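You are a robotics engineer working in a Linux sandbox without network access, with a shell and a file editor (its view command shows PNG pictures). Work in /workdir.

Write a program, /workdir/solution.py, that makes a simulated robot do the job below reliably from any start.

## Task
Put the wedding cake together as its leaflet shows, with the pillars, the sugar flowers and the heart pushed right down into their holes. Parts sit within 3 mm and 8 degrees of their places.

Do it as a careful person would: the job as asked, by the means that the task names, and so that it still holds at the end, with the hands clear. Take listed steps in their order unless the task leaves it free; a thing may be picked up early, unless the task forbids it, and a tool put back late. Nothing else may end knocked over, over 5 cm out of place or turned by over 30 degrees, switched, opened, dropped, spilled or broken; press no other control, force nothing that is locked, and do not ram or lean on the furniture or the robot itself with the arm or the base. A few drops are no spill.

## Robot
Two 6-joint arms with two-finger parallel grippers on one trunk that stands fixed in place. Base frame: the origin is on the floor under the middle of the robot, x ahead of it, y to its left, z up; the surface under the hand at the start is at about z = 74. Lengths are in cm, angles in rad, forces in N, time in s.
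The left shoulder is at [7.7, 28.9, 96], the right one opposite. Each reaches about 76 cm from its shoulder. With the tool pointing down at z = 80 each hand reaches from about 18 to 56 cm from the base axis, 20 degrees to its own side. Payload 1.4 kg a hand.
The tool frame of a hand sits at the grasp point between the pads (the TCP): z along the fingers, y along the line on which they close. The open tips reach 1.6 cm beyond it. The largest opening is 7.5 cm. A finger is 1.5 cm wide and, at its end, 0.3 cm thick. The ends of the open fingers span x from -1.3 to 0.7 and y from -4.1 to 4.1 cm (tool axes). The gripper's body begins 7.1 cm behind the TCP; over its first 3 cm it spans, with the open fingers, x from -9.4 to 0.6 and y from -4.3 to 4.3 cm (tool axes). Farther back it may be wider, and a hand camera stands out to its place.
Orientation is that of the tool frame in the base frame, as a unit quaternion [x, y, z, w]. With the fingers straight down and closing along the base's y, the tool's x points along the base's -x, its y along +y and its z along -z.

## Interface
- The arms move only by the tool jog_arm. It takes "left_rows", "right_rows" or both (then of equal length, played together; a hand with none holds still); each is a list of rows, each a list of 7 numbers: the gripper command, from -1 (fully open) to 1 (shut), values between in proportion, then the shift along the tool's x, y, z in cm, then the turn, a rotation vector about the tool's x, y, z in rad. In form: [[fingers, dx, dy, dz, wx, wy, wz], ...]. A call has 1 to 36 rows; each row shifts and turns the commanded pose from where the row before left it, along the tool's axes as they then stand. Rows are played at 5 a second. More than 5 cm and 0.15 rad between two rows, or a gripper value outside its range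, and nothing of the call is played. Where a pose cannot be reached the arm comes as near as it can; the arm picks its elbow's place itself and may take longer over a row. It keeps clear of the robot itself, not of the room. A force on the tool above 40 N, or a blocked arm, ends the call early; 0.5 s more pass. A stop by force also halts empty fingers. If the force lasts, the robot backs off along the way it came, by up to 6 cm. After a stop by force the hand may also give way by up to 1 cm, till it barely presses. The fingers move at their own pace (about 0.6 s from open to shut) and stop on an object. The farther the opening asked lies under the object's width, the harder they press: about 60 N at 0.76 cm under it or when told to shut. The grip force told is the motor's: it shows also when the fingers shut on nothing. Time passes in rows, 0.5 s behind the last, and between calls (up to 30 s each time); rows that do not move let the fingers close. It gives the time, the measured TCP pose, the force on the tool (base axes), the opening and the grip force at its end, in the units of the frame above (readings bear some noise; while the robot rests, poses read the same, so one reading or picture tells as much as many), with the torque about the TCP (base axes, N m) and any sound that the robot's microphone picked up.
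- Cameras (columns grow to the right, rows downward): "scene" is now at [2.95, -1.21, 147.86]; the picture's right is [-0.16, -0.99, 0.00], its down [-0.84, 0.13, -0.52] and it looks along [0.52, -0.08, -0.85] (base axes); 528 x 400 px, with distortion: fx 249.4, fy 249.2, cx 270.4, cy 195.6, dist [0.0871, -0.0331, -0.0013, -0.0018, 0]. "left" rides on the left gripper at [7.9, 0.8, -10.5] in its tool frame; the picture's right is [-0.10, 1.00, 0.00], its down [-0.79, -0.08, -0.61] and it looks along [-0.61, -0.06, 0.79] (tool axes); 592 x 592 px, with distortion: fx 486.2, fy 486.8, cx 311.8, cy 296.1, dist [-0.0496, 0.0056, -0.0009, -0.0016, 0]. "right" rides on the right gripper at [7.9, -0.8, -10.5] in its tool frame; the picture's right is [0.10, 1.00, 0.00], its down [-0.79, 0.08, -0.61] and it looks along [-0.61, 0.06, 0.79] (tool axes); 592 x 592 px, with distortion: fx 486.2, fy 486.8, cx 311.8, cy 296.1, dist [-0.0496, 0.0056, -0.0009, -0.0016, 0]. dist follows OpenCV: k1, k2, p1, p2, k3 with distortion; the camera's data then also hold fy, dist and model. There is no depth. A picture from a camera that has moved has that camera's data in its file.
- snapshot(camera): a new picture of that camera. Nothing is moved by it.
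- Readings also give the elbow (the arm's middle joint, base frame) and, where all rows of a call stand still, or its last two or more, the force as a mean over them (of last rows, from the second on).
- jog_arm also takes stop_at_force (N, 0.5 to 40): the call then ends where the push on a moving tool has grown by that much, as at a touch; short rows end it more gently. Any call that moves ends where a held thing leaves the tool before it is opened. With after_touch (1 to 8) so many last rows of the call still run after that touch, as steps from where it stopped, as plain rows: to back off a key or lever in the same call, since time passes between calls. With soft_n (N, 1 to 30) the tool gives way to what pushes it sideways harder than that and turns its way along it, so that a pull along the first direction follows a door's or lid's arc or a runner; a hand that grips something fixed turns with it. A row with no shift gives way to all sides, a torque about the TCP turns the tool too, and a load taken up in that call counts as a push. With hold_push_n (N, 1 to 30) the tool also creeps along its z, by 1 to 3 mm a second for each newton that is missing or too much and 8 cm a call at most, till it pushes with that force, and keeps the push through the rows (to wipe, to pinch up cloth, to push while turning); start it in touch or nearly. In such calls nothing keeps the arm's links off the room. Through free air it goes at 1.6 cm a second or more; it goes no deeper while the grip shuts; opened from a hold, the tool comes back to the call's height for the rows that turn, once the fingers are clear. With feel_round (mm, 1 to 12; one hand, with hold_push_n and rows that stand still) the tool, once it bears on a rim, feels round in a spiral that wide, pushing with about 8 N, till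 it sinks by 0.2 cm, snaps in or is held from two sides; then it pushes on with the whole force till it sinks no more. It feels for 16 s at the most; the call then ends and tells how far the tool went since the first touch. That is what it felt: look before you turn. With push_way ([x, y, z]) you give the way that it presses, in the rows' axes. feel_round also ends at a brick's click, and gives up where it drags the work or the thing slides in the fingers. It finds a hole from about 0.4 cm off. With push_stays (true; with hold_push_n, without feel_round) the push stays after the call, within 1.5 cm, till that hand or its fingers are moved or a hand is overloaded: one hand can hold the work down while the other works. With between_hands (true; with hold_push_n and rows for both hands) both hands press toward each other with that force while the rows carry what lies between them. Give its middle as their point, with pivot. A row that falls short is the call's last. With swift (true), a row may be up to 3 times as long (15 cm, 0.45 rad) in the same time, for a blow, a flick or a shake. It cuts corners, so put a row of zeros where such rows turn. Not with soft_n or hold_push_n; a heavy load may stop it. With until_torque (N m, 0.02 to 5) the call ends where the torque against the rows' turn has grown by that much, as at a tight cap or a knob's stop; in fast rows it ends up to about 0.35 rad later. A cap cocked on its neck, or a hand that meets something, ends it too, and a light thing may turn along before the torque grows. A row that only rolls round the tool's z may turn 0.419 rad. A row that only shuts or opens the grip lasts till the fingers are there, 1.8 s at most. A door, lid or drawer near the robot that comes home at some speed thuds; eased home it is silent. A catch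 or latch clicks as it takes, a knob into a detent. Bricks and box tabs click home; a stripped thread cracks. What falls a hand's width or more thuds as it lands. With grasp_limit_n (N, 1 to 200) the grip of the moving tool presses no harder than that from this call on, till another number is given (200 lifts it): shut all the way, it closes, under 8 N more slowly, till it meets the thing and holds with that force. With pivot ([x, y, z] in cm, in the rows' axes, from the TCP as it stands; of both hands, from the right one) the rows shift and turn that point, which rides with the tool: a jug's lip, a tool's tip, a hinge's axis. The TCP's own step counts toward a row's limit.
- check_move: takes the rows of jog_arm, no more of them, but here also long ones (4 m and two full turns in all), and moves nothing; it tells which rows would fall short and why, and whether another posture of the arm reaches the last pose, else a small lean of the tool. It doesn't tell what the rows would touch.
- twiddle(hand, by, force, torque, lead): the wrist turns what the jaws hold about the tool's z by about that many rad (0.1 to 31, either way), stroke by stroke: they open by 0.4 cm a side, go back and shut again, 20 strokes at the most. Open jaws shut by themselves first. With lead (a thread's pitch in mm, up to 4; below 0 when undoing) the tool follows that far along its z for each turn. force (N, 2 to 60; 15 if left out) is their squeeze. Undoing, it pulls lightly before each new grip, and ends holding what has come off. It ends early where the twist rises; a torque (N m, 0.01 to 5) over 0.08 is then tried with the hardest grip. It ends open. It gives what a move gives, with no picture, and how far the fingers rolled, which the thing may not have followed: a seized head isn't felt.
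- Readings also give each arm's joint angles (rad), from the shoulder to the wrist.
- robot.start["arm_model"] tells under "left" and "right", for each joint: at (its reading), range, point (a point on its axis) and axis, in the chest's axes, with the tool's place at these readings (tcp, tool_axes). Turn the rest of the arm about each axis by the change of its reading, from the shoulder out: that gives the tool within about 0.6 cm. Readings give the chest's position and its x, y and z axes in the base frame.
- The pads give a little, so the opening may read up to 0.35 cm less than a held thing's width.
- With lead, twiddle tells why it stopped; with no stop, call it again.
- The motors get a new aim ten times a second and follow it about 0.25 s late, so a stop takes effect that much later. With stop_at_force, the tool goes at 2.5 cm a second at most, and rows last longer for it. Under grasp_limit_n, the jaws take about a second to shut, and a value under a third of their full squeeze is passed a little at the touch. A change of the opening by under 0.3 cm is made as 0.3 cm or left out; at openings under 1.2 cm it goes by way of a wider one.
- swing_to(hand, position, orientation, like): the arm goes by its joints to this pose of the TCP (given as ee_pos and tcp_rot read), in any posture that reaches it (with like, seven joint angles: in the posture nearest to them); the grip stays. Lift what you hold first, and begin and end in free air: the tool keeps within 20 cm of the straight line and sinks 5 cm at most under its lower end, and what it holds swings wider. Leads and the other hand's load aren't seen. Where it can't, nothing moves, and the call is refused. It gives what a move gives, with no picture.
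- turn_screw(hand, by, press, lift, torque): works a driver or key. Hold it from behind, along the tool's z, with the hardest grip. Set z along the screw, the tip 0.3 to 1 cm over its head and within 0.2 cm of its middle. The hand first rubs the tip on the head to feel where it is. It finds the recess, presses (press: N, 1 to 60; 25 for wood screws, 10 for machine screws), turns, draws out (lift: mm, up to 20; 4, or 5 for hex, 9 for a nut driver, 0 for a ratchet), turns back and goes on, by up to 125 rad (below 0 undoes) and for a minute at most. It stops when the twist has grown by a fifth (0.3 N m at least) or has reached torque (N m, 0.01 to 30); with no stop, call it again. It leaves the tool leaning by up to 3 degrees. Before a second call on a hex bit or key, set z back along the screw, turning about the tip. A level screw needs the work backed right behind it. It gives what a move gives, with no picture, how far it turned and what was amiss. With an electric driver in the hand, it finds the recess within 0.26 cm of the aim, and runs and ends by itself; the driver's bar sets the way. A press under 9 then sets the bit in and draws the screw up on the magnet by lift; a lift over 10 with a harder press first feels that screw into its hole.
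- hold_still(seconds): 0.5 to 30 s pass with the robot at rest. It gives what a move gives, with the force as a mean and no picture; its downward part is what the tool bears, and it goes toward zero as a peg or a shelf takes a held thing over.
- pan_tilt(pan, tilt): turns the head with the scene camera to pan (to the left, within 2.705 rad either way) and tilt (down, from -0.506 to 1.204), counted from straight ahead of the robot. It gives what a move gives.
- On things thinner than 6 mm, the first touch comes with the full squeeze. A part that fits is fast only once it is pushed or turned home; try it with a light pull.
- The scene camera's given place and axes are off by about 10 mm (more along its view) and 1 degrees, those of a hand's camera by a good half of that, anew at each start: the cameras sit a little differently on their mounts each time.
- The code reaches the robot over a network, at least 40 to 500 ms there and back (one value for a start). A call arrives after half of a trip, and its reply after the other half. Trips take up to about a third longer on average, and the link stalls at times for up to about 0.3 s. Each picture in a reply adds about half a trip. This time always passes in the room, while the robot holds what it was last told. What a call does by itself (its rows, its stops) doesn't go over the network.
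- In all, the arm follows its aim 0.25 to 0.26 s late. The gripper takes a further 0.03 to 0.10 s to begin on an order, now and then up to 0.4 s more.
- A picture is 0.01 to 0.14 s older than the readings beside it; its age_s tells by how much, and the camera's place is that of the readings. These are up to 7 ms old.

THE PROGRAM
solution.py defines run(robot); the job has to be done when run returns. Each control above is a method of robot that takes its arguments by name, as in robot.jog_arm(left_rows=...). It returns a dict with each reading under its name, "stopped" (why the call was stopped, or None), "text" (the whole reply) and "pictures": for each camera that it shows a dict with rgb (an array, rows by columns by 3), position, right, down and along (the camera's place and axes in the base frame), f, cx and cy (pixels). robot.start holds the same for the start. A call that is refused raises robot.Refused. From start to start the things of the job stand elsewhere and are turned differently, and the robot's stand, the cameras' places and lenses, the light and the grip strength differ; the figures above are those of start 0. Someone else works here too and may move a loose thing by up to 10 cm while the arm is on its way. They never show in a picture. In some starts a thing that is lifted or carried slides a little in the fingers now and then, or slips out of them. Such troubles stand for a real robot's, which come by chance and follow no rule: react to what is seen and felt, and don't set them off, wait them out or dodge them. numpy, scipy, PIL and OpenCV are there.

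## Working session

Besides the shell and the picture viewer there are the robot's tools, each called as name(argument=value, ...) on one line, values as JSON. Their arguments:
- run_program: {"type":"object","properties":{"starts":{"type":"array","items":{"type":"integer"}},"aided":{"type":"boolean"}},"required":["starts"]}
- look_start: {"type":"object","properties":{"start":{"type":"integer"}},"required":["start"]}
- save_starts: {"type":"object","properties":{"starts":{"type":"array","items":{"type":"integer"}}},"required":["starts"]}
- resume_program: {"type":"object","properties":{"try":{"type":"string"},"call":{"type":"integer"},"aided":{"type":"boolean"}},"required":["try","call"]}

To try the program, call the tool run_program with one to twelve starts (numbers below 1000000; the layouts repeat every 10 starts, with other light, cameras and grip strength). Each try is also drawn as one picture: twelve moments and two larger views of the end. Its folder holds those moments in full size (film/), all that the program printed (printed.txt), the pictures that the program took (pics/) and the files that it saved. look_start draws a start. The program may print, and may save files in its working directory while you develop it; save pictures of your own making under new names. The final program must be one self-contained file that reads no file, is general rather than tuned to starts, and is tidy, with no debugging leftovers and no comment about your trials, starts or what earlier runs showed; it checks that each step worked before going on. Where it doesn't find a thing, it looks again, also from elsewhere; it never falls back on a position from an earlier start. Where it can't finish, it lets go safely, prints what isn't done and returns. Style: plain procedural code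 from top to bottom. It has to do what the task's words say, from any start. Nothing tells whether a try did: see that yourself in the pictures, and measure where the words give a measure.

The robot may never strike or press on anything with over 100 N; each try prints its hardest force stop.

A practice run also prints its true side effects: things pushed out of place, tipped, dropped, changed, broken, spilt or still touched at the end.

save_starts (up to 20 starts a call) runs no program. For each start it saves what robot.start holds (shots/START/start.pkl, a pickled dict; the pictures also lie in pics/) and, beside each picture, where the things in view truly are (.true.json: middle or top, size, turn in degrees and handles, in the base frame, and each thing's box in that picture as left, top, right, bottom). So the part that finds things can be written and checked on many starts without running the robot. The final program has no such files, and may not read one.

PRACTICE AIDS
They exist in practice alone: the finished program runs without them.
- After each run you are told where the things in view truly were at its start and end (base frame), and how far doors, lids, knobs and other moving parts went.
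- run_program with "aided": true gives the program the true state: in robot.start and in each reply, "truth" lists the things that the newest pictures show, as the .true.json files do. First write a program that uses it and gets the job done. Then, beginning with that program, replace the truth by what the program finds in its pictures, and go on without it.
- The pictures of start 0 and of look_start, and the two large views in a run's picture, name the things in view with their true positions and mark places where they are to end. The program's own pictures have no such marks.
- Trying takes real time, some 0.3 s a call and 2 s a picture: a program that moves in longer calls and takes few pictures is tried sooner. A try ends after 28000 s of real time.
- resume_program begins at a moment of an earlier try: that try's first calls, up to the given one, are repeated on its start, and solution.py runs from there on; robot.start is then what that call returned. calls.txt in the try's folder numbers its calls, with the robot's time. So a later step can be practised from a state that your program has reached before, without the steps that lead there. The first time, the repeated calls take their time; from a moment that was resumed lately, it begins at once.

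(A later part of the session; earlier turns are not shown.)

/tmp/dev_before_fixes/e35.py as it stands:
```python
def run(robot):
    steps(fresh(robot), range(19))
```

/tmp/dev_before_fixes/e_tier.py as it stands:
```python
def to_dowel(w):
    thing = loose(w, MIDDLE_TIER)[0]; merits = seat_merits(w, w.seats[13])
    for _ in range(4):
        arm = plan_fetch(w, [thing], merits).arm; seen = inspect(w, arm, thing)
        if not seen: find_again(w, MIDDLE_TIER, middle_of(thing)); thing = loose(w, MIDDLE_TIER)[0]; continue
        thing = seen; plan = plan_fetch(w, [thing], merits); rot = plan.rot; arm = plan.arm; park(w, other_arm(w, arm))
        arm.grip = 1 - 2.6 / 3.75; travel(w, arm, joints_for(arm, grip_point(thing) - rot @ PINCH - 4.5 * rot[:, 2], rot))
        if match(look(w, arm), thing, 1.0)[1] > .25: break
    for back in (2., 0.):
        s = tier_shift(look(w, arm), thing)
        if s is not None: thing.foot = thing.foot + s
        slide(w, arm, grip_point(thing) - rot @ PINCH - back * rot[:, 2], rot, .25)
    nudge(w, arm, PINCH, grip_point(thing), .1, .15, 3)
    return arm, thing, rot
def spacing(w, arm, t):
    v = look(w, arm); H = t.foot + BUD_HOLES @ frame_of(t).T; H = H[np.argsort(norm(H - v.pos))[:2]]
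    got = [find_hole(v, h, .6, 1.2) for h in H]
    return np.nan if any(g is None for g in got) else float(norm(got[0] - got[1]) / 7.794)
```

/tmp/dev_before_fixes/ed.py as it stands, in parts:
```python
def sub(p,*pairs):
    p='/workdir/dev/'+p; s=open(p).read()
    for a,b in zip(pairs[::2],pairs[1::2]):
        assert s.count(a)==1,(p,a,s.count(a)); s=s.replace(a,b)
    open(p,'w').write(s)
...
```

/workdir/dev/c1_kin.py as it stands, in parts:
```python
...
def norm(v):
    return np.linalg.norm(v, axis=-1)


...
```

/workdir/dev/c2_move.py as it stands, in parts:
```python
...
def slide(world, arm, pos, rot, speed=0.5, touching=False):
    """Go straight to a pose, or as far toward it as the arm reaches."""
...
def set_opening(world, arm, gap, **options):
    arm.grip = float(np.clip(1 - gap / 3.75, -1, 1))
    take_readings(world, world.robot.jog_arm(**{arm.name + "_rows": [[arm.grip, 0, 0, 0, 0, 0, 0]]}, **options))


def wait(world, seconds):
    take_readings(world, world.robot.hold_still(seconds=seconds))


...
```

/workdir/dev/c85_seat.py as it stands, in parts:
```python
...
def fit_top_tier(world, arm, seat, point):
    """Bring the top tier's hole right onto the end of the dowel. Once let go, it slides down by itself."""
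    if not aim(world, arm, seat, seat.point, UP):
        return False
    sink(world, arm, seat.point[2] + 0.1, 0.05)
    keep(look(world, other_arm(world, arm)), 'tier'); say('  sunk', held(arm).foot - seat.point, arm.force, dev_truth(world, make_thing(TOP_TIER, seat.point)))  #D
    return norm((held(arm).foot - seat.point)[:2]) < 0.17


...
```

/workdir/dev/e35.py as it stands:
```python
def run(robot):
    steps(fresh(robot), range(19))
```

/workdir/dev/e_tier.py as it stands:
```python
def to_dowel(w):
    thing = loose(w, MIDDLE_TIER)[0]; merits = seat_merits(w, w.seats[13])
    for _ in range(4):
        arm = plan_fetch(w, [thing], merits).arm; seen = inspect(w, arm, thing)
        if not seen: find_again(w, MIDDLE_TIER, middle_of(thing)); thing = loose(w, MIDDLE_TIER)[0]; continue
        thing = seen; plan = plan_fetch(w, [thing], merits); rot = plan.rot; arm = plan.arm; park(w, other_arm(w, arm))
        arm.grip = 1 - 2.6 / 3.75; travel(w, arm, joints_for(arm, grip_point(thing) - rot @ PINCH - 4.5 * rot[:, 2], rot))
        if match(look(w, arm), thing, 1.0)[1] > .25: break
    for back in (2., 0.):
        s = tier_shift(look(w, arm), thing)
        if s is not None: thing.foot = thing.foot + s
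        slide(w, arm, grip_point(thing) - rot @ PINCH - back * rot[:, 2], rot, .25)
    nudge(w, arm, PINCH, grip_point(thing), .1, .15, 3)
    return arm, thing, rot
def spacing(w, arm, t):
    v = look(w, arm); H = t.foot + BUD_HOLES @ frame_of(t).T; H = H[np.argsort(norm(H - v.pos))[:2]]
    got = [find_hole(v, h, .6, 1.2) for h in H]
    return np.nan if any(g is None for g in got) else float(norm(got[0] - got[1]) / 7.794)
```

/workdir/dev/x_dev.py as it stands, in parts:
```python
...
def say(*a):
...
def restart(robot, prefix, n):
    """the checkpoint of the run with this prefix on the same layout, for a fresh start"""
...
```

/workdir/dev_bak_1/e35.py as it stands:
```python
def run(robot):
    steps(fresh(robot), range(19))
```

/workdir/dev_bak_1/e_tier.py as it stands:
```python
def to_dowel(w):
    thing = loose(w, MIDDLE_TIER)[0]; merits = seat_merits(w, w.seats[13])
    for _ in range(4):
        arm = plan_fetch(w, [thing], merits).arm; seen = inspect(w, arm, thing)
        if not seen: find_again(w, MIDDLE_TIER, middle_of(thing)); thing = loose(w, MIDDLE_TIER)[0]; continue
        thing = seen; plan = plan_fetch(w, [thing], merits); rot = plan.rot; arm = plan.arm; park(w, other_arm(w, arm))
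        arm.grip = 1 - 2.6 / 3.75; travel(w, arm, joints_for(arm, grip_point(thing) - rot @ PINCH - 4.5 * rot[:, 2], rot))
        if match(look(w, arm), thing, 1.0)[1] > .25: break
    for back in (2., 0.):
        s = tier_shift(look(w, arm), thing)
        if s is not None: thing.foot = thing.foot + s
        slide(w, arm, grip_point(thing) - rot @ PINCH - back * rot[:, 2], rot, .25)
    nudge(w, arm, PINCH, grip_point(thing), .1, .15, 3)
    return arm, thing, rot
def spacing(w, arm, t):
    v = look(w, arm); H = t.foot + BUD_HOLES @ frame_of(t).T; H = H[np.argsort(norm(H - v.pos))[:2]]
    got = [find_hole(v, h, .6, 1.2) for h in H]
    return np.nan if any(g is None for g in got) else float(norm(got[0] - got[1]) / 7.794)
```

```bash
cd /workdir; python3 - <<'E'
exec(open('/workdir/dev/ed.py').read())
sub('c85_seat.py','seat.point)[:2]) < 0.17\n','seat.point)[:2]) < 0.17 + 0.4 * norm(point - seat.point)\n')
E
cat dev/c6_start.py; cat dev/c5_grasp.py
```

```text
# ---------------------------------------------------------------- getting ready

def cake_in(view):
    """The bottom tier's x, y and yaw from its three holes for the pillars; None if it doesn't show."""
    _, places, widths = holes_on_level(view, CAKE_TOP)
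    for trio in combinations(places[np.abs(np.log(widths / 1.7)) < 0.3], 3):
        cubes = ((trio - np.mean(trio, 0)) @ [1, 1j, 0] / 4.6) ** 3
        if np.abs(cubes - cubes.mean()).max() < 0.45 and 0.6 < abs(cubes.mean()) < 1.6:
            return np.array([*np.mean(trio, 0)[:2], np.angle(cubes.mean()) / 3])
    return None


def look_down(world, target, distance):
    """A picture of the target from as nearly above as the nearer arm can take it; None if it can't get there."""
    arm = world.arms[HANDS[int(target[1] < 0)]]
    park(world, other_arm(world, arm))
    q, rays, distances = viewpoints(world, arm, np.array(target), 0.85 * distance, 1.4 * distance, (-0.2, -0.1))
    scores = -2 * rays[:, 2] - np.abs(np.log(distances / distance)) + ease_of(q) - 0.2 * norm(q[:, 4:])
    return None if travel_to_best(world, arm, q, scores) is None else look(world, arm)


def search_cake(world):
    for x, y in ((48, 0), (38, -1), (58, 0), (48, 20), (48, -20), (35, 25), (35, -25), (58, 25), (58, -25)):
        view = look_down(world, (x, y, CAKE_TOP), 38)
        cake = view and cake_in(view)
        if cake is not None:
            return cake
    return None


def sight_cake(world, arm, count=12):
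    """Take pictures of the bottom tier from postures that differ as much as they can."""
    middle, random = np.array([*world.cake[:2], CAKE_TOP]), world.random.uniform
    facing = np.arctan2(*(middle - arm.base)[1::-1])
    rots = leaning(facing + random(-0.9, 0.9, 1500), random(-0.2, 0.8, 1500), random(-0.8, 0.8, 1500))
    rays = apply(rots @ arm.cam_rot, unit(random([-0.1, -0.25, 1], [0.1, -0.08, 1], (1500, 3))))
    q = joints_for(arm, middle - rays * random(21, 33, (1500, 1)) - rots @ arm.cam_pos, rots)
    q = q[(clearance(world, arm, q) > 2) & (joint_room(q) > 0.15) & (np.nan_to_num(q[:, 2]) > 0.4) & (rays[:, 2] < -0.55)]
    chosen, views = [0] * (len(q) > 0), []
    while 0 < len(chosen) < count:
        chosen.append(norm(q[:, None] - q[chosen]).min(1).argmax())
    while chosen:
        nearest = min(chosen, key=lambda i: norm(q[i] - arm.q))
        chosen.remove(nearest)
        if travel(world, arm, q[nearest]):
            views.append(look(world, arm))
            add_sight(world, views[-1], 4.5)
    if views:
        arm.tips, arm.table_colour = find_fingertips(views), table_colour(views, world.cake)


def set_cake(world, cake):
    """Note where the cake stands, with all that sits on it."""
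    for thing in world.things:
        if thing.seated:
            thing.foot = turn(2, cake[2] - world.cake[2]) @ (thing.foot - world.cake * [1, 1, 0]) + cake * [1, 1, 0]
    world.cake, world.fixtures["cake"] = cake, [(*cake, 0, 0, 9.9, CAKE_TOP), (*cake, 0, 0, 12, 75.2)]


def open_holes(world):
    """The holes that show from above in the cake as it is now, each with its width."""
    solids = solids_of(world, [thing for thing in world.things if thing.seated])
    holes = {(*mark, seat.width) for seat in seats_of(world) for mark in seat.marks}
    return np.array([hole for hole in sorted(holes) if abs(distance_to(solids, np.array(hole[:3]))) < 0.2])


def cake_move(view, cake, holes):
    """The shift and turn of the cake that best put these holes on dark round spots, and how dark those are."""
    span = 0.08 * np.arange(-250, 251)
    x, y = np.meshgrid(span, span, indexing="ij")
    darkness = {}
    for z, width in {tuple(hole[2:]) for hole in holes}:
        logs = np.log(sample(view, np.stack([cake[0] + x, cake[1] + y, z + 0 * x], -1)).mean(2) + 10)
        radius, quarter = (a[232:-232, 232:-232] for a in (np.hypot(x, y) / width, 2 * (x > 0) + (y > 0)))
        parts = [radius < 0.4] + [(np.abs(radius - 0.68) < 0.12) & (quarter == i) for i in range(4)]
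        inside, *around = (cv2.filter2D(logs, -1, np.float32(part / part.sum())) for part in parts)
        darkness[z, width] = cv2.GaussianBlur(np.clip(np.min(around, 0) - inside, 0, 0.8), (0, 0), 1.5)
    turns = np.arange(-0.6, 0.61, 0.02)
    scores = np.zeros((len(turns), 281, 281))
    for score, angle in zip(scores, turns):
        corners = 110 + np.rint((holes[:, :2] - cake[:2]) @ turn(2, -angle)[:2, :2] / 0.08).astype(int)
        for (row, column), hole in zip(corners, holes):
            score += darkness[tuple(hole[2:])][row:row + 281, column:column + 281] / len(holes)
    scores -= 0.01 * np.hypot(x, y)[110:391, 110:391] + 0.1 * np.abs(turns)[:, None, None]
    best = np.unravel_index(scores.argmax(), scores.shape)
    return np.array([span[110 + best[1]], span[110 + best[2]], turns[best[0]]]), scores[best]


def follow_cake(world):
    """Look whether the cake has been moved."""
    holes = open_holes(world)
    for x, y in world.cake[:2] + [(0, 0), (-7, 0), (0, 8), (0, -8)]:
        view = look_down(world, (x, y, holes[:, 2].mean()), 30)
        move, darkness = cake_move(view, world.cake, holes) if view else (None, 0)
        say('  follow cake', move, float(darkness), len(holes))  #D
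        if darkness > 0.28:
            if norm(move * [1, 1, 8]) > 0.6:
                set_cake(world, world.cake + move)
            return


def get_ready(world):
    """Find the bottom tier and calibrate both arms on it. Tells whether that worked."""
    world.fixtures["unknown"] = [(45, 0, 0, 25, 70, 0, 88), (67, 0, 0, 20, 70, 0, 101)]
    for arm in world.arms.values():
        take_over(world, arm)
    for arm in world.arms.values():
        park(world, arm)
    for _ in range(3):
        world.cake = world.cake_guess = search_cake(world)
        if world.cake is None:
            continue
        world.fixtures["unknown"][1] = (world.cake[0] + 28, 0, 0, 20, 70, 0, 101)
        for arm in world.arms.values():
            arm.sights = []
            park(world, other_arm(world, arm))
            sight_cake(world, arm)
        if min(len(arm.sights) for arm in world.arms.values()) >= 8 and calibrate(world) < 5:
            set_cake(world, world.cake)
            return True
    return False


def scan(world, places, distance):
    views = [look_down(world, (x, y, TABLE_Z + 2), distance) for x, y in places]
    return [view for view in views if view]


def sweep(world, xs, ys, distance):
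    """Pictures of the table on both sides of the cake, row by row."""
    return scan(world, [world.cake[:2] + [x, side * y] for side in (-1, 1) for row, y in enumerate(ys)
                        for x in xs[::(-1) ** row]], distance)


def survey(world):
    """Find the table's extent, the fixtures and the parts."""
    views = sweep(world, (-13, 5), (9, 22, 36, 48), 38)
    find_fixtures(world, views)
    views += sweep(world, (-16, -3, 9), (15, 31, 47), 32)
    grid = grid_around(*world.cake[:2], 25, 62)
    world.table = cv2.convexHull(np.float32(grid[cv2.blur(top_view(views, grid, TABLE_Z, GREEN), (7, 7)) > 0.7][:, :2]))
    del world.fixtures["unknown"]
    find_parts(world, views, grid)


def find_again(world, kind, near=None):
    """Search for missing parts of a kind: round the place where one was last seen, then all over the table."""
    on_cake = (CAKE_TOP + 1.2, MIDDLE_TOP + 1.2)
    say('  FIND AGAIN', kind.name, near, missing(world, kind))  #D
    if near is not None and missing(world, kind):
        places = np.maximum(near[:2] + ring(7, (45, 135, 225, 315))[:, :2], [22, -99])
        find_parts(world, scan(world, places, 32), grid_around(*near[:2], 16, 16), on_cake)
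    if missing(world, kind):
        shift = world.random.uniform(-3, 3)
        views = sweep(world, np.array([-16, -3, 10]) + shift, np.array([5, 17, 29, 41, 53]) + shift, 32)
        find_parts(world, views, grid_around(*world.cake[:2], 25, 62), on_cake, 0.3 if loose(world, kind) else 0.14)


# ---------------------------------------------------------------- choosing postures

SEAT_LEANS = np.radians(np.arange(10, 81, 10.0))
ANY_LEANS = np.radians(np.arange(-170, 181, 10.0))
LYING = 1.2  # the tilt of a flower that rests on its head and the end of its stem


def open_gap(thing):
    return np.clip(thing.widths[1] + 1.4, 2.4, 7.5)


def ease_of(q):
    """A preference for postures away from the joints' limits and from the stretched arm."""
    return np.minimum(joint_room(q), 0.3) + np.minimum(np.nan_to_num(q[..., 2]), 0.7) \
        - 0.1 * np.nan_to_num(np.abs(q[..., 4:])).sum(-1)


def rate(world, arm, pos, rot, steps, gripped=None, least=-0.1):
    """How good many tool poses are over steps of (rise, way back along the fingers, opening); -9 if they won't do."""
    room = np.full(len(pos), 9.0)
    for rise, back, gap in steps:
        live = room > least
        q = joints_for(arm, pos[live] + rise * UP - back * rot[live, :, 2], rot[live])
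        room[live] = np.minimum(room[live], clearance(world, arm, q, gap, gripped))
    return np.where(room > least, np.interp(room, (-1, 0, 0.6), (-3, 0, 1.2)) + ease_of(joints_for(arm, pos, rot)), -9)


def seat_scores(world, arm, seat, foot, rots):
    """How good these orientations of the tool are for putting a part, held with its foot there, into the seat."""
    depth, width = seat.travel, seat.kind.widths[1]
    steps = ((-depth, 0, width + 0.6), (-depth / 2, 0, width), (0, 0, width), (2.2, 0, width), (-depth, 3.5, width + 0.6))
    return rate(world, arm, seat.point - rots @ foot, rots, steps)


def seat_merits(world, seat):
    """For each hand, how good each lean on the part and each side to grip it from is for this seat."""
    kind, merits = seat.kind, {hand: [] for hand in HANDS}
    for lean in SEAT_LEANS:
        rots = leaning(world.cake[2] + kind.headings, lean)
        for hand, arm in world.arms.items():
            scores = seat_scores(world, arm, seat, PINCH - kind.grip * rots[0, 2], rots)
            merits[hand].append(np.tile(scores.reshape(kind.turns, -1).max(0), kind.turns) - 0.8 * abs(lean - kind.lean))
    return {hand: np.array(merit) for hand, merit in merits.items()}


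def grasp_scores(world, arm, thing, rots, least=-0.1):
    """How good these orientations of the tool are for gripping a part and lifting it."""
    gap, point = open_gap(thing), grip_point(thing)
    steps = ((0, 0, gap), (0, 2, gap), (0, 4.5, gap), (lift_for(world, thing), 0, thing.widths[1]))
    scores = rate(world, arm, point - rots @ PINCH, rots, steps, point, least) - np.abs(rots[:, 2, 1])
    for place, rot in arm.failed:
        scores -= 2.5 * np.exp(-(norm(place - point) / 3) ** 2 - (norm(rots[:, :, 2] - rot[:, 2]) / 0.5) ** 2)
    return scores


def grip_point(thing):
    return thing.foot + thing.grip * thing.axis


def lift_for(world, thing):
    """How far the thing has to be lifted to come clear of its holder."""
    return 1.5 + max(support_at(world, grip_point(thing) + UP) - thing.foot[2], 0)


def best_grasp(world, thing, merits, leans=SEAT_LEANS):
    """The best way to grip the thing across its axis, given each hand's merit at each lean."""
    best = Record(score=-9.0, thing=thing)
    for hand, merit in merits.items():
        arm, useful = world.arms[hand], merit > -4
        if useful.any():
            rots = frame_of(thing) @ leaning(thing.kind.headings, leans[:, None])[useful]
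            scores = grasp_scores(world, arm, thing, rots) + merit[useful]
            if scores.max() > best.score:
                best = Record(score=scores.max(), thing=thing, arm=arm, rot=rots[scores.argmax()],
                              grip=thing.grip, widths=thing.widths)
    return best


def grasp_to_lay_down(world, thing):
    """The best grip that only serves to lay the part down elsewhere."""
    slant = np.abs(ANY_LEANS - LYING * (thing.kind in FLOWERS) - 0.15)
    slant = np.minimum(slant, np.abs(ANY_LEANS + LYING - 0.15))
    merit = np.tile(3 - 1.5 * np.maximum(slant[:, None] - 0.65, 0), len(thing.kind.headings))
    return best_grasp(world, thing, dict.fromkeys(HANDS, merit), ANY_LEANS)


def grasp_in_corner(world, thing):
    """Such a grip for a part that is hemmed in: askew, by a flower's stem, or brushing what is beside it."""
    best, kind = Record(score=-9.0, thing=thing), thing.kind
    across = frame_of(thing) @ leaning(HEADINGS, ANY_LEANS[:, None]).reshape(-1, 3, 3)
    ways = [(kind.grip, kind.widths, 0.0)] + [(kind.grip, kind.widths, 0.45), (1.0, (0.5, 0.6), 0.0)] * (kind in FLOWERS)
    for grip, widths, skew in ways:
        trial = Record(**dict(vars(thing), grip=grip, widths=widths))
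        rots = across @ rotation(world.random.uniform(-1, 1, (len(across), 3)) * [skew, 0.1, skew])
        for arm in world.arms.values():
            scores = grasp_scores(world, arm, trial, rots, -0.6) + 2 - np.abs(rots[:, :, 1] @ thing.axis)
            if scores.max() > best.score:
                best = Record(score=scores.max(), thing=thing, arm=arm, rot=rots[scores.argmax()], grip=grip, widths=widths)
    return best
```

```bash
cd /workdir; ./mk dev/e35.py
```

```text
(no output)
```

run_program(starts=[70,71,72,73,74])

```text
start 70: the program ran to its end; ended at 2459 s after 1309 calls; force stops 0; side effects: cake mid broken; picture: runs/059_start70/film.png
truly, at the start (base frame, cm): bottom cake tier middle [53.3, -3.4, 78.1], turned -90.0 degrees; middle cake tier middle [59.9, 18.2, 78.7], turned -178.0 degrees; top cake tier middle [45.4, 23.3, 76.6], turned -170.0 degrees; cake pillar middle [42.8, 34.1, 80.7], turned -94.0 degrees; pillar collar middle [38.7, 12.3, 74.8], turned 71.0 degrees; cake pillar middle [48.8, 33.7, 80.7], turned -94.0 degrees; pillar collar middle [37.6, 23.2, 74.8], turned 8.0 degrees; cake pillar middle [54.8, 33.3, 80.7], turned -94.0 degrees; pillar collar middle [32.5, 21.8, 74.8], turned -141.0 degrees; sugar rose middle [46.5, -48.7, 76.1], turned 143.0 degrees; sugar rose middle [57.9, -33.7, 76.1], turned 170.0 degrees; sugar rose middle [38.6, -54.9, 76.2], turned -23.0 degrees; sugar rose middle [35.1, 2.2, 76.2], turned -28.0 degrees; sugar rose middle [55.8, -38.5, 75.0], turned -112.0 degrees; sugar rose middle [47.3, -56.7, 76.2], turned -161.0 degrees; sugar rosebud middle [33.5, -33.8, 76.0], turned 93.0 degrees
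truly, at the end (base frame, cm): bottom cake tier middle [53.3, -3.4, 78.1], turned -90.0 degrees; middle cake tier middle [55.0, 13.0, 78.2], turned -127.0 degrees; top cake tier middle [45.4, 23.3, 76.6], turned -170.0 degrees; cake pillar middle [57.8, -3.5, 81.4], turned -123.0 degrees; pillar collar middle [51.0, -7.5, 83.0], turned 50.0 degrees; cake pillar middle [51.0, 0.6, 81.4], turned -131.0 degrees; pillar collar middle [51.0, 0.7, 83.0], turned -14.0 degrees; cake pillar middle [51.0, -7.4, 81.4], turned -134.0 degrees; pillar collar middle [57.8, -3.4, 83.0], turned 174.0 degrees; sugar rose middle [46.3, 0.7, 82.0], turned -27.0 degrees; sugar rose middle [46.3, -7.4, 82.0], turned -131.0 degrees; sugar rose middle [60.3, 0.6, 82.0], turned 66.0 degrees; sugar rose middle [53.3, 4.7, 82.0], turned 132.0 degrees; sugar rose middle [60.3, -7.5, 82.0], turned -70.0 degrees; sugar rose middle [53.3, -11.5, 82.0], turned -118.0 degrees; sugar rosebud middle [33.5, -33.8, 76.0], turned 93.0 degrees

start 71: the program ran to its end; ended at 2029 s after 1072 calls; force stops 0; side effects: none; picture: runs/059_start71/film.png
truly, at the start (base frame, cm): bottom cake tier middle [45.5, 5.0, 78.1], turned -90.0 degrees; middle cake tier middle [47.9, 28.4, 78.7], turned -82.0 degrees; top cake tier middle [41.2, 53.0, 76.6], turned 126.0 degrees; cake pillar middle [39.5, 41.5, 80.7], turned -90.0 degrees; pillar collar middle [26.9, 19.5, 74.8], turned -71.0 degrees; cake pillar middle [45.5, 41.5, 80.7], turned -90.0 degrees; pillar collar middle [28.1, 29.5, 74.8], turned -43.0 degrees; cake pillar middle [51.5, 41.5, 80.7], turned -90.0 degrees; pillar collar middle [50.3, 52.8, 74.8], turned 134.0 degrees; sugar rose middle [28.6, 6.7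, 76.2], turned -82.0 degrees; sugar rose middle [32.1, -9.4, 75.0], turned 161.0 degrees; sugar rose middle [31.2, -41.6, 76.2], turned 49.0 degrees; sugar rose middle [51.6, -28.1, 76.0], turned -44.0 degrees; sugar rose middle [34.6, -37.6, 76.2], turned 50.0 degrees; sugar rose middle [49.6, -25.5, 76.1], turned 111.0 degrees; sugar rosebud middle [27.8, -14.8, 76.1], turned 177.0 degrees
truly, at the end (base frame, cm): bottom cake tier middle [45.6, 5.0, 78.1], turned -89.0 degrees; middle cake tier middle [45.6, 5.0, 91.5], turned -89.0 degrees; top cake tier middle [45.7, 5.0, 95.9], turned 63.0 degrees; pillar collar middle [43.3, 1.0, 83.0], turned -64.0 degrees; sugar rose middle [45.5, 13.1, 82.0], turned 168.0 degrees; sugar rose middle [38.6, 0.8, 82.0], turned 158.0 degrees; sugar rose middle [45.6, -3.1, 82.0], turned 148.0 degrees; sugar rose middle [38.5, 9.0, 82.0], turned -102.0 degrees; sugar rosebud middle [41.1, 5.0, 92.9], turned -131.0 degrees; sugar rosebud middle [47.8, 9.0, 92.9], turned -22.0 degrees; sugar rosebud middle [47.9, 1.1, 92.9], turned -12.0 degrees; heart topper middle [45.7, 5.0, 99.7], turned -91.0 degrees; pillar holder middle [45.5, 41.5, 75.7], turned -90.0 degrees; flower holder middle [39.1, -22.5, 75.6], turned -90.0 degrees

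start 72: the program ran to its end; ended at 1892 s after 1008 calls; force stops 0; side effects: none; picture: runs/059_start72/film.png
truly, at the start (base frame, cm): bottom cake tier middle [45.5, -5.0, 78.1], turned -90.0 degrees; middle cake tier middle [54.3, 17.5, 78.7], turned -75.0 degrees; top cake tier middle [39.0, 44.4, 76.6], turned -39.0 degrees; cake pillar middle [44.7, 33.6, 80.7], turned -94.0 degrees; pillar collar middle [28.5, 3.5, 74.8], turned -63.0 degrees; cake pillar middle [50.7, 33.1, 80.7], turned -94.0 degrees; pillar collar middle [27.7, -13.3, 74.8], turned -153.0 degrees; cake pillar middle [56.7, 32.7, 80.7], turned -94.0 degrees; pillar collar middle [37.6, 23.7, 74.8], turned -106.0 degrees; sugar rose middle [28.5, -42.4, 76.2], turned -42.0 degrees; sugar rose middle [51.3, -49.3, 76.2], turned 26.0 degrees; sugar rose middle [29.4, -50.6, 76.1], turned -25.0 degrees; sugar rose middle [26.7, -19.2, 76.2], turned -113.0 degrees; sugar rose middle [43.6, -55.1, 75.3], turned -152.0 degrees; sugar rose middle [43.8, -49.7, 76.2], turned 21.0 degrees; sugar rosebud middle [27.0, -37.7, 76.0], turned 91.0 degrees
truly, at the end (base frame, cm): bottom cake tier middle [45.5, -5.0, 78.1], turned -90.0 degrees; middle cake tier middle [45.6, -5.0, 91.5], turned -90.0 degrees; top cake tier middle [45.7, -5.0, 95.9], turned -113.0 degrees; cake pillar middle [43.3, -1.1, 81.4], turned -147.0 degrees; pillar collar middle [43.3, -1.0, 83.0], turned -161.0 degrees; sugar rose middle [45.5, 3.1, 82.0], turned -42.0 degrees; sugar rose middle [45.6, -13.1, 82.0], turned -24.0 degrees; sugar rose middle [38.5, -9.1, 82.0], turned -141.0 degrees; sugar rose middle [38.5, -1.0, 82.0], turned 52.0 degrees; sugar rose middle [52.5, -9.1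, 82.0], turned 71.0 degrees; sugar rosebud middle [47.9, -9.0, 92.9], turned -100.0 degrees; sugar rosebud middle [41.0, -5.0, 92.9], turned -157.0 degrees; sugar rosebud middle [47.9, -1.0, 92.9], turned -100.0 degrees; heart topper middle [45.7, -4.9, 99.7], turned -93.0 degrees; flower holder middle [39.1, -32.6, 75.6], turned -90.0 degrees; pillar holder middle [50.8, 32.9, 75.7], turned -95.0 degrees

start 73: the program ran to its end; ended at 2053 s after 1164 calls; force stops 0; side effects: none; picture: runs/059_start73/film.png
truly, at the start (base frame, cm): bottom cake tier middle [45.5, -5.0, 78.1], turned -90.0 degrees; middle cake tier middle [50.0, 17.9, 78.7], turned -71.0 degrees; top cake tier middle [31.9, 24.1, 76.6], turned -147.0 degrees; cake pillar middle [37.3, 36.9, 80.7], turned -97.0 degrees; pillar collar middle [62.3, 21.3, 74.8], turned -114.0 degrees; cake pillar middle [43.2, 36.2, 80.7], turned -97.0 degrees; pillar collar middle [32.2, 10.3, 74.8], turned 9.0 degrees; cake pillar middle [49.2, 35.6, 80.7], turned -97.0 degrees; pillar collar middle [29.9, 35.9, 74.8], turned 8.0 degrees; sugar rose middle [49.6, -43.0, 76.2], turned 149.0 degrees; sugar rose middle [50.2, -24.1, 76.2], turned -104.0 degrees; sugar rose middle [28.6, -50.0, 75.0], turned -96.0 degrees; sugar rose middle [27.5, 4.6, 76.2], turned -7.0 degrees; sugar rose middle [32.9, -42.2, 76.1], turned 58.0 degrees; sugar rose middle [43.8, -28.0, 77.0], turned -90.0 degrees; sugar rosebud middle [28.7, -4.0, 76.1], turned -23.0 degrees
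truly, at the end (base frame, cm): bottom cake tier middle [45.5, -5.1, 78.1], turned -90.0 degrees; middle cake tier middle [45.6, -5.1, 91.5], turned -89.0 degrees; top cake tier middle [45.7, -5.0, 95.9], turned 177.0 degrees; cake pillar middle [43.2, -1.1, 81.4], turned -145.0 degrees; pillar collar middle [43.2, -1.1, 83.0], turned -80.0 degrees; sugar rose middle [45.5, 3.0, 82.0], turned 148.0 degrees; sugar rose middle [38.5, -1.0, 82.0], turned -121.0 degrees; sugar rose middle [38.6, -9.2, 82.0], turned 53.0 degrees; sugar rose middle [45.5, -13.2, 82.0], turned -110.0 degrees; sugar rosebud middle [47.9, -1.1, 92.9], turned -53.0 degrees; sugar rosebud middle [41.0, -5.2, 92.9], turned 96.0 degrees; sugar rosebud middle [48.0, -9.0, 92.9], turned 38.0 degrees; heart topper middle [45.7, -5.0, 99.7], turned -88.0 degrees; flower holder middle [38.8, -30.8, 75.6], turned -88.0 degrees; pillar holder middle [43.3, 36.2, 75.7], turned -97.0 degrees; leaflet middle [63.2, -40.6, 87.3], turned -91.0 degrees

start 74: the program ran to its end; ended at 610 s after 350 calls; force stops 0; side effects: cake collar3 is still touched; picture: runs/059_start74/film.png
truly, at the start (base frame, cm): bottom cake tier middle [57.5, 0.8, 78.1], turned -92.0 degrees; middle cake tier middle [58.5, 23.3, 78.7], turned 86.0 degrees; top cake tier middle [39.7, 8.3, 76.6], turned 87.0 degrees; cake pillar middle [53.8, 39.8, 80.7], turned -81.0 degrees; pillar collar middle [43.5, 27.7, 74.8], turned 80.0 degrees; cake pillar middle [59.7, 40.8, 80.7], turned -81.0 degrees; pillar collar middle [43.4, 17.0, 74.8], turned -31.0 degrees; cake pillar middle [65.6, 41.7, 80.7], turned -81.0 degrees; pillar collar middle [40.6, 46.2, 74.8], turned -97.0 degrees; sugar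 rose middle [38.5, -9.4, 76.2], turned -4.0 degrees; sugar rose middle [41.3, -44.7, 76.1], turned 131.0 degrees; sugar rose middle [59.5, -37.9, 76.2], turned 172.0 degrees; sugar rose middle [61.8, -32.2, 76.3], turned 133.0 degrees; sugar rose middle [49.7, -47.4, 76.2], turned 116.0 degrees; sugar rose middle [36.4, -24.5, 75.3], turned 99.0 degrees; sugar rosebud middle [37.7, -30.8, 76.0], turned 24.0 degrees
truly, at the end (base frame, cm): bottom cake tier middle [57.5, 0.8, 78.1], turned -92.0 degrees; middle cake tier middle [58.5, 23.3, 78.7], turned 86.0 degrees; top cake tier middle [39.7, 8.3, 76.6], turned 87.0 degrees; cake pillar middle [62.1, 0.5, 81.5], turned -92.0 degrees; pillar collar middle [43.5, 27.7, 74.8], turned 80.0 degrees; cake pillar middle [55.3, 4.9, 81.4], turned -113.0 degrees; pillar collar middle [43.4, 17.0, 74.8], turned -31.0 degrees; cake pillar middle [55.0, -3.1, 81.4], turned -122.0 degrees; pillar collar middle [62.1, 0.5, 87.8], turned -160.0 degrees; sugar rose middle [38.5, -9.4, 76.2], turned -4.0 degrees; sugar rose middle [41.3, -44.7, 76.1], turned 131.0 degrees; sugar rose middle [61.8, -32.2, 76.3], turned 133.0 degrees; sugar rose middle [49.7, -47.4, 76.2], turned 116.0 degrees; sugar rose middle [36.4, -24.5, 75.3], turned 99.0 degrees; sugar rosebud middle [37.7, -30.8, 76.0], turned 24.0 degrees; sugar rosebud middle [37.0, -15.1, 76.0], turned 82.0 degrees
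CRASH
```

```bash
cd /workdir; tail -n 30 runs/059_start74/log.txt | cut -c1-200; echo; grep -a -n -E "pinch |RESULT 13|CHECKPOINT 13|TRY|lifted" runs/059_start70/log.txt | tail -n 40 | cut -c1-160
```

```text
   aim 0 miss [.34 -.09 .50] twist [-.01 .03 -.00] doubt 0.04 
    sight l [.03 .04 -.01] 0.15 moved [-.07 -.12 .08] tip [.32 .09 2.29] axis [.09 .22 .97]
    sight r [-.15 .01 -.04] 0.17 moved [-.01 .01 .01] tip [.32 .09 2.30] axis [.08 .22 .97]
   aim 1 miss [.12 -.16 .90] twist [.01 .04 -.00] doubt 0.04 
    sight l [.10 .16 -.07] 0.17 moved [.07 .11 -.05] tip [.50 .20 1.83] axis [.09 .22 .97]
    sight r [-.15 .01 -.04] 0.17 moved [.01 -.01 -.01] tip [.51 .19 1.83] axis [.08 .22 .97]
   aim 2 miss [.30 -.06 .43] twist [.01 .04 -.00] doubt 0.03 
    sight l None 0.18 moved [-.05 -.13 .11] tip [-.02 .34 .27] axis [.12 .21 .97]
    sight r [-.15 .01 -.04] 0.16 moved [-.08 -.02 -.09] tip [-.08 .34 .24] axis [.11 .21 .97]
   aim 3 miss [-.25 .08 -.56] twist [-.01 .00 .00] doubt 0.05 
    sight l [.11 .05 .09] 0.13 moved [.20 -.08 .49] tip [.20 .28 1.27] axis [.10 .21 .97]
    sight r [-.15 .01 -.04] 0.17 moved [-.24 -.07 -.29] tip [.04 .35 1.17] axis [.08 .22 .97]
   aim 4 miss [-.16 .10 .00] twist [.00 .03 -.00] doubt 0.04 
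    sight l [-.04 .11 -.22] 0.16 moved [-.06 .03 -.17] tip [.13 .28 .99] axis [.09 .23 .97]
    sight r [-.15 .01 -.04] 0.17 moved [-.04 -.02 -.08] tip [.11 .28 .96] axis [.09 .23 .97]
   aim 5 miss [-.08 .02 .00] twist [.02 .02 -.00] doubt 0.04 
  sunk [.18 .25 -.02] 
CRASH  "solution.py", line 1985, in fit_collar
    glide(world, arm, [joints_for(arm, *carried(world, arm, point - push * low - depth * UP, axis))
    ~~~~~^^^^^^^^^^^^^^^^^^^^^^^^^^^^^^^^^^^^^^^^^^^^^^^^^^^^^^^^^^^^^^^^^^^^^^^^^^^^^^^^^^^^^^^^^^
                       for push, depth, axis in ((0.4, 0.7, slanted), (0.3, 1.1, UP), (0.0, 1.3, UP))], 0.15, touching=True)
                       ^^^^^^^^^^^^^^^^^^^^^^^^^^^^^^^^^^^^^^^^^^^^^^^^^^^^^^^^^^^^^^^^^^^^^^^^^^^^^^^^^^^^^^^^^^^^^^^^^^^^^
  File "solution.py", line 349, in glide
    way = np.vstack([arm.q, spaced(arm, arm.q, aims, 0.25)])
                            ~~~~~~^^^^^^^^^^^^^^^^^^^^^^^^
  File "solution.py", line 296, in spaced
    count = int(8 * effort(arm, np.linspace(start, aim, 9)).max() / longest) + 1
            ~~~^^^^^^^^^^^^^^^^^^^^^^^^^^^^^^^^^^^^^^^^^^^^^^^^^^^^^^^^^^^^^
ValueError: cannot convert float NaN to integer


88:  TRY 0 [-.08 -.05 -7.11] IN 1.50 t 407.70
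99:  lifted gap 1.50 37.30 lean 0.52 pinch [-.01 -.00 1.08] 
117:  TRY 0 [-.07 .12 -6.81] IN 1.47 t 481.20
128:  lifted gap 1.50 38.70 lean 0.70 pinch [-.10 .00 1.01] 
147:  TRY 0 [-.01 .09 -7.13] IN 1.50 t 567.00
158:  lifted gap 2.62 35.90 lean 0.70 pinch [-.11 .00 1.05] 
170:  TRY 0 [.47 .13 -1.28] IN 2.60 t 638.90
183:  lifted gap 2.53 35.00 lean 0.52 pinch [-.15 .00 1.03] 
201:  TRY 0 [.11 -.05 -3.47] IN 2.53 t 723.30
213:  lifted gap 2.57 36.90 lean 0.35 pinch [-.12 -.00 1.04] 
230:  TRY 0 [.05 -.03 -3.42] IN 2.55 t 797.20
242:  lifted gap 2.68 36.00 lean 0.70 pinch [-.08 .00 1.10] 
262:  TRY 0 [.02 -.06 -2.40] IN 2.71 t 887.60
273:  lifted gap 2.68 35.80 lean 1.75 pinch [-.15 .00 1.04] 
286:  lifted gap 2.71 35.60 lean 1.22 pinch [-.08 .00 1.06] 
296:  TRY 0 [-.00 .15 -2.38] IN 2.71 t 1032.70
323:  lifted gap 2.71 35.90 lean 2.62 pinch [-.15 -.00 1.01] 
330:  lifted gap 2.68 33.90 lean 0.70 pinch [-.12 -.00 1.05] 
344:  TRY 0 [-.07 .05 -2.36] IN 2.68 t 1304.20
367:  lifted gap 2.75 35.60 lean -2.27 pinch [.16 .00 1.10] 
378:  lifted gap 2.75 35.60 lean -1.75 pinch [-.23 .00 1.04] 
385:  lifted gap 2.75 35.70 lean 0.70 pinch [-.11 .00 .89] 
418:  TRY 0 [.03 .02 .77] out 2.75 t 1602.70
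450:  TRY 1 [.16 -.13 -2.48] IN 2.73 t 1656.00
461:  lifted gap 2.75 36.40 lean 1.40 pinch [-.22 .00 .92] 
482:  TRY 0 [-.01 .05 -2.31] IN 2.75 t 1745.00
493:  lifted gap 0.00 10.10 lean -2.59 pinch [-.20 -.00 1.13] 
514:  lifted gap 0.00 15.20 lean -2.23 pinch [-.16 -.00 1.07] 
520:  lifted gap 0.00 13.90 lean 2.62 pinch [-.13 -.00 1.07] 
534:  lifted gap 2.77 35.90 lean -2.25 pinch [-.24 .00 1.03] 
542:  lifted gap 2.68 35.40 lean 1.22 pinch [-.18 -.00 1.12] 
560:  TRY 0 [.07 .07 -2.34] IN 2.68 t 2088.90
564:=== CHECKPOINT 13 call 1116 t 2092.80 cpu 141.47
572:  pinch 0.79/34.7
573:  pinch 0.81/23.1
574:  pinch 0.66/42.7
575:  pinch 0.66/52.5
576:  pinch 0.75/6.8 0.70/4.5 0.59/7.4 0.62/8.1 0.62/7.4
577:  lifted gap 0.62 7.90 lean 0.70 pinch [-.03 .00 1.08] 
625:RESULT 13 middle tier False
```

```bash
cd /workdir; cat dev/sm; dev/sm 059
```

```text
#!/usr/bin/env python3
# one line per start: for each step the number of fetch inspections / tries and trouble marks
import sys,glob,re
for d in sorted(glob.glob('/workdir/runs/%s*'%sys.argv[1])):
    try: L=open(d+'/log.txt').read().split('\n')
    except Exception: continue
    out=[]; cur=''
    for l in L:
        s=l.strip()
        if s.startswith('=== CHECKPOINT'): out.append(cur); cur=s.split()[2]+':'
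        for k,c in (('inspect','i'),('lay down','L'),('NO LAY','N'),('FIND AGAIN','F'),('TAKE BACK','B'),('PUT FAILED','P'),('no route','R'),('!!','!'),('CRASH','CRASH'),('lifted','g')):
            if s.startswith(k): cur+=c
        if s.startswith('TRY'): cur+='+' if ' IN ' in s else '-'
        if s.startswith('RESULT') and s.endswith('False'): cur+='=FAIL'
    out.append(cur)
    print(d.split('/')[-1],' '.join(o for o in out if not o.endswith(':ig+')), '| last', [l for l in L if 'CHECKPOINT' in l][-1:][0][15:] if any('CHECKPOINT' in l for l in L) else '')
059_start70  0:igLig+ 8:igLiig+ 9:iiiFiigLig+ 10:iiigLiFigLig-+ 12:igiiiigigiigLig+ 13:ig!PFiFiFiFiFiFiFiFiFiFiF=FAIL | last 13 call 1116 t 2092.80 cpu 141.47
059_start71  0:igLig+ 10:iiigLig+ 11:igLig+ 12:igLig+ 19: | last 19 call 1070 t 2017.80 cpu 110.15
059_start72  10:igLiFiig+ 11:igLig+ 12:igLig+ 19: | last 19 call 1006 t 1881.50 cpu 108.63
059_start73  1:ig--+ 12:igLig+ 16:iFig+ 17:iigLig+ 19: | last 19 call 1162 t 2042.30 cpu 120.27
059_start74  4:igCRASH | last 4 call 300 t 532.60 cpu 30.19
```

```bash
cd /workdir; for d in runs/050_*; do echo == $d; grep -a -A3 -E "^T " $d/log.txt | head -20 | cut -c1-130; done; for d in runs/051_start5[01]; do echo == $d; grep -a "^L" $d/log.txt | cut -c1-100; done
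```

```text
== runs/050_start52
T 3.00 0 5 first 2.00 1.17/5.7 last 5.70 0.94/5.7 0.94/6.6
  gap [1.16 1.15 1.14 1.14 1.13 1.12 1.12 1.11 1.11 1.11 1.11 1.11 1.09 1.03 .99 .96]
  s     4   5   5   6   6   7   7   7   8   8   8   8   9  13  14  16
  dent 0.81
T 2.90 0 5 first 2.00 1.17/6.1 last 5.70 0.92/6.4 0.94/6.5
  gap [1.15 1.14 1.13 1.12 1.11 1.11 1.11 1.10 1.10 1.09 1.09 1.09 1.09 1.04 1.00 .96]
  s     4   4   5   5   6   6   6   6   7   7   7   7   7  11  14  16
  dent 1.20
T 2.80 0 5 first 2.60 1.03/3.7 last 6.30 1.02/2.6 1.02/2.7
  gap [1.02 1.02 1.02 1.02 1.02 1.01 1.02 1.01 1.01 1.01 1.01 1.01 1.01 1.01 1.01 1.02]
  s    12  12  12  12  12  12  12  12  12  12  12  12  12  12  12  12
  dent 1.01
T 1.60 0.89 200 first 1.00 1.06/12.1 last 4.70 0.94/6.2 0.94/6.4
  gap [1.04 1.04 1.02 1.00 .99 .98 .97 .97 .96 .96 .95 .95 .95 .95 .95 .95]
  s    10  11  12  13  14  14  14  15  15  15  15  15  16  16  16  16
  dent 0.91
T 2.90 0 10 first 2.60 1.00/6.0 last 6.20 0.93/7.6 0.93/8.1
  gap [.98 .98 .98 .98 .97 .96 .95 .94 .94 .93 .93 .93 .92 .92 .92 .92]
  s    13  13  14  14  14  15  15  15  16  16  16  16  16  16  17  17
  dent 0.90
== runs/050_start54
T 3.00 0 5 first 2.20 1.15/4.8 last 8.80 0.97/6.1 0.97/5.3
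  gap [1.13 1.12 1.11 1.10 1.04 .96 .92 .92 .93 .94 .95 .94 .95 .95 .95 .95]
  s     4   5   5   6  12  16  19  17  17  16  16  16  16  16  16  16
  dent 0.20
T 2.90 0 5 first 2.70 1.04/4.4 last 9.20 1.04/3.6 1.04/3.6
  gap [1.03 1.03 1.03 1.02 1.02 1.01 1.02 1.02 1.02 1.02 1.02 1.02 1.01 1.02 1.01 1.02]
  s    11  11  11  11  11  11  12  12  12  12  12  12  12  12  12  12
  dent 0.16
T 2.80 0 5 first 2.70 1.04/4.3 last 9.00 1.04/2.7 1.04/3.1
  gap [1.03 1.03 1.02 1.02 1.02 1.02 1.02 1.02 1.02 1.02 1.02 1.02 1.02 1.02 1.02 1.02]
  s    11  11  11  11  11  11  11  11  11  11  11  11  11  11  11  11
  dent 0.50
T 1.60 0.89 200 first 0.90 1.08/18.8 last 7.30 0.94/7.9 0.94/7.0
  gap [1.03 .99 .93 .94 .93 .94 .93 .93 .93 .93 .93 .93 .93 .93 .93 .93]
  s    11  15  17  17  17  17  17  17  17  17  17  17  17  17  17  17
  dent 0.34
T 2.90 0 10 first 2.10 1.12/18.5 last 8.40 0.97/6.7 0.97/7.2
  gap [1.06 1.01 .95 .95 .94 .95 .94 .94 .94 .94 .94 .95 .94 .94 .95 .94]
  s    10  15  16  16  16  16  16  16  16  16  16  16  16  16  16  16
  dent 0.49
== runs/050_start59
T 3.00 0 5 first 2.00 1.15/5.8 last 6.90 0.94/6.9 0.94/6.9
  gap [1.15 1.14 1.13 1.13 1.12 1.11 1.11 1.07 1.01 .96 .92 .89 .91 .92 .93 .93]
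  s     3   4   5   5   6   6   6   8  12  14  16  18  16  16  15  15
  dent 0.92
T 2.90 0 5 first 2.10 1.14/5.4 last 7.00 0.91/6.4 0.91/7.1
  gap [1.13 1.13 1.12 1.11 1.10 1.10 1.06 1.01 .94 .91 .89 .87 .89 .90 .91 .91]
  s     5   5   6   6   7   7   8  12  15  16  17  19  18  17  17  16
  dent 2.37
T 2.80 0 5 first 2.60 1.06/2.3 last 7.40 1.06/1.6 1.06/2.5
  gap [1.05 1.05 1.05 1.05 1.05 1.05 1.05 1.05 1.05 1.05 1.05 1.05 1.05 1.05 1.05 1.05]
  s    10  10  10  10  10  10  10  10  10  10  10  10  10  10  10  10
  dent 2.38
T 1.60 0.87 200 first 0.90 1.06/23.5 last 5.90 0.90/0.0 0.90/0.1
  gap [1.02 .97 .93 .90 .88 .77 .71 .64 .60 .55 1.56 .89 .88 .88 .89 .88]
  s    11  13  16  19  21 nan nan nan nan nan nan nan nan nan nan nan
  dent nan
T 2.90 0 10 first 2.20 0.72/8.0 last 7.20 0.58/12.0 0.58/12.1
  gap [.71 .69 .69 .68 .67 .62 .55 .55 .56 .57 .57 .57 .57 .57 .57 .57]
  s   nan nan nan nan nan nan nan nan nan nan nan nan nan nan nan nan
  dent nan
== runs/051_start51
L 1 1.54 1.18/2.6 1.0 1.16/1.8 1.15/0.8 1.14/0.6 1.14/0.6 dent -0
L 2 1.94 1.08/0.8 2.0 1.08/1.2 1.08/1.7 1.09/1.7 1.08/2.1 dent -0
L 3 2.28 1.16/3.9 1.6 1.13/2.5 1.12/1.6 0.92/43.8 0.95/5.9 dent 0
L 1 1.66 1.12/31.2 1.0 1.09/2.2 1.09/2.6 1.09/1.7 1.09/1.9 dent 0
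L 2 2.09 1.02/2.0 2.1 1.03/2.4 1.03/3.1 1.03/2.3 1.03/2.8 dent 0
L 3 2.33 1.14/5.9 1.6 1.10/3.2 1.08/2.7 1.08/2.3 1.07/1.8 dent 0
L 1 1.78 1.15/4.2 1.2 1.12/2.3 1.10/1.8 1.10/1.8 1.09/1.2 dent 0
L 2 2.18 1.02/1.5 2.2 1.03/2.6 1.03/3.0 1.03/2.6 1.03/2.8 dent 0
L 3 1.54 1.18/2.7 1.0 1.06/16.7 0.98/4.0 0.98/3.9 0.98/4.1 dent 0
L 1 1.99 1.16/3.0 1.5 1.13/2.1 1.12/1.6 1.12/0.4 1.10/0.7 dent 0
L 2 2.32 1.08/2.2 2.1 1.08/1.7 1.08/1.2 1.08/1.5 1.08/2.0 dent 0
L 3 1.68 1.07/1.9 1.8 1.07/1.9 1.07/1.6 1.07/1.5 1.07/1.9 dent 0
L 1 2.06 1.09/28.7 1.4 1.04/2.0 1.04/2.0 1.04/2.3 1.04/2.5 dent 0
L 2 2.64 1.19/1.5 1.8 1.04/36.4 1.01/2.9 1.01/2.8 1.01/3.0 dent 0
L 3 1.81 1.18/3.0 1.2 1.15/1.7 0.94/2.4 0.97/4.0 0.97/4.3 dent -0
L 1 2.27 1.07/2.0 2.1 1.07/2.1 1.07/1.6 1.07/2.0 1.07/2.0 dent 0
L 2 1.57 1.19/1.7 1.0 1.01/2.1 1.03/2.2 1.03/3.2 1.03/2.6 dent -0
L 3 2.03 1.14/5.7 1.4 1.09/3.5 1.08/2.3 1.07/2.3 1.07/2.6 dent -0
L 4 2.57 1.06/1.9 2.3 1.06/2.2 1.06/1.7 1.06/1.7 1.06/2.7 dent -0
L 4 1.76 1.15/4.4 1.2 1.12/3.1 0.96/18.0 0.92/5.2 0.94/6.6 dent 1
L 4 2.14 1.07/1.5 2.0 1.07/2.2 1.07/1.8 1.07/1.6 1.07/1.8 dent 1
```

```bash
cd /workdir; cat > dev/e45.py <<'E'
def run(robot):
    w = restart(robot, '047', 13); arm, thing, rot = to_dowel(w)
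    gf = lambda: '%.2f/%.1f' % (arm.gap, arm.squeeze)
    s0 = spacing(w, arm, thing); dent = 0
    V = [(.86, 7.9, 4.5), (.78, 7.9, 3.0), (.86, 10, 3.0), (.78, 7.9, 4.5), (.86, 7.9, 3.0), (.78, 10, 4.5)]
    k = int(abs(w.cake[0] * 100)) % 6
    for c, L, a in (V[k:] + V[:k]) * 2:
        set_opening(w, arm, a, grasp_limit_n=200); wait(w, .5); g = arm.gap; t0 = w.reply['time_s']
        set_opening(w, arm, c, grasp_limit_n=L); r = [gf(), '%.1fs' % (w.reply['time_s'] - t0)]; F = [0, arm.squeeze]; G = [arm.gap]
        for t in (.5, .5, .5, 1, 2): wait(w, t); F.append(arm.squeeze); r.append(gf()); G.append(arm.gap)
        if max(F) > 19 or min(G) < .93:
            set_opening(w, arm, 2.6); wait(w, 2); dent = 1 - spacing(w, arm, thing) / s0; r.append('dent %.0f' % (100 * dent))
        say('L', L, c, '%.1f' % g, *r)
        if not dent < .04 or min(G) < .3: break
    arm.grip = 1 - 2.8 / 3.75; slide(w, arm, arm.pos - 5 * rot[:, 2], rot, .3)
E
./mk dev/e_tier.py dev/e45.py
```

```text
(no output)
```

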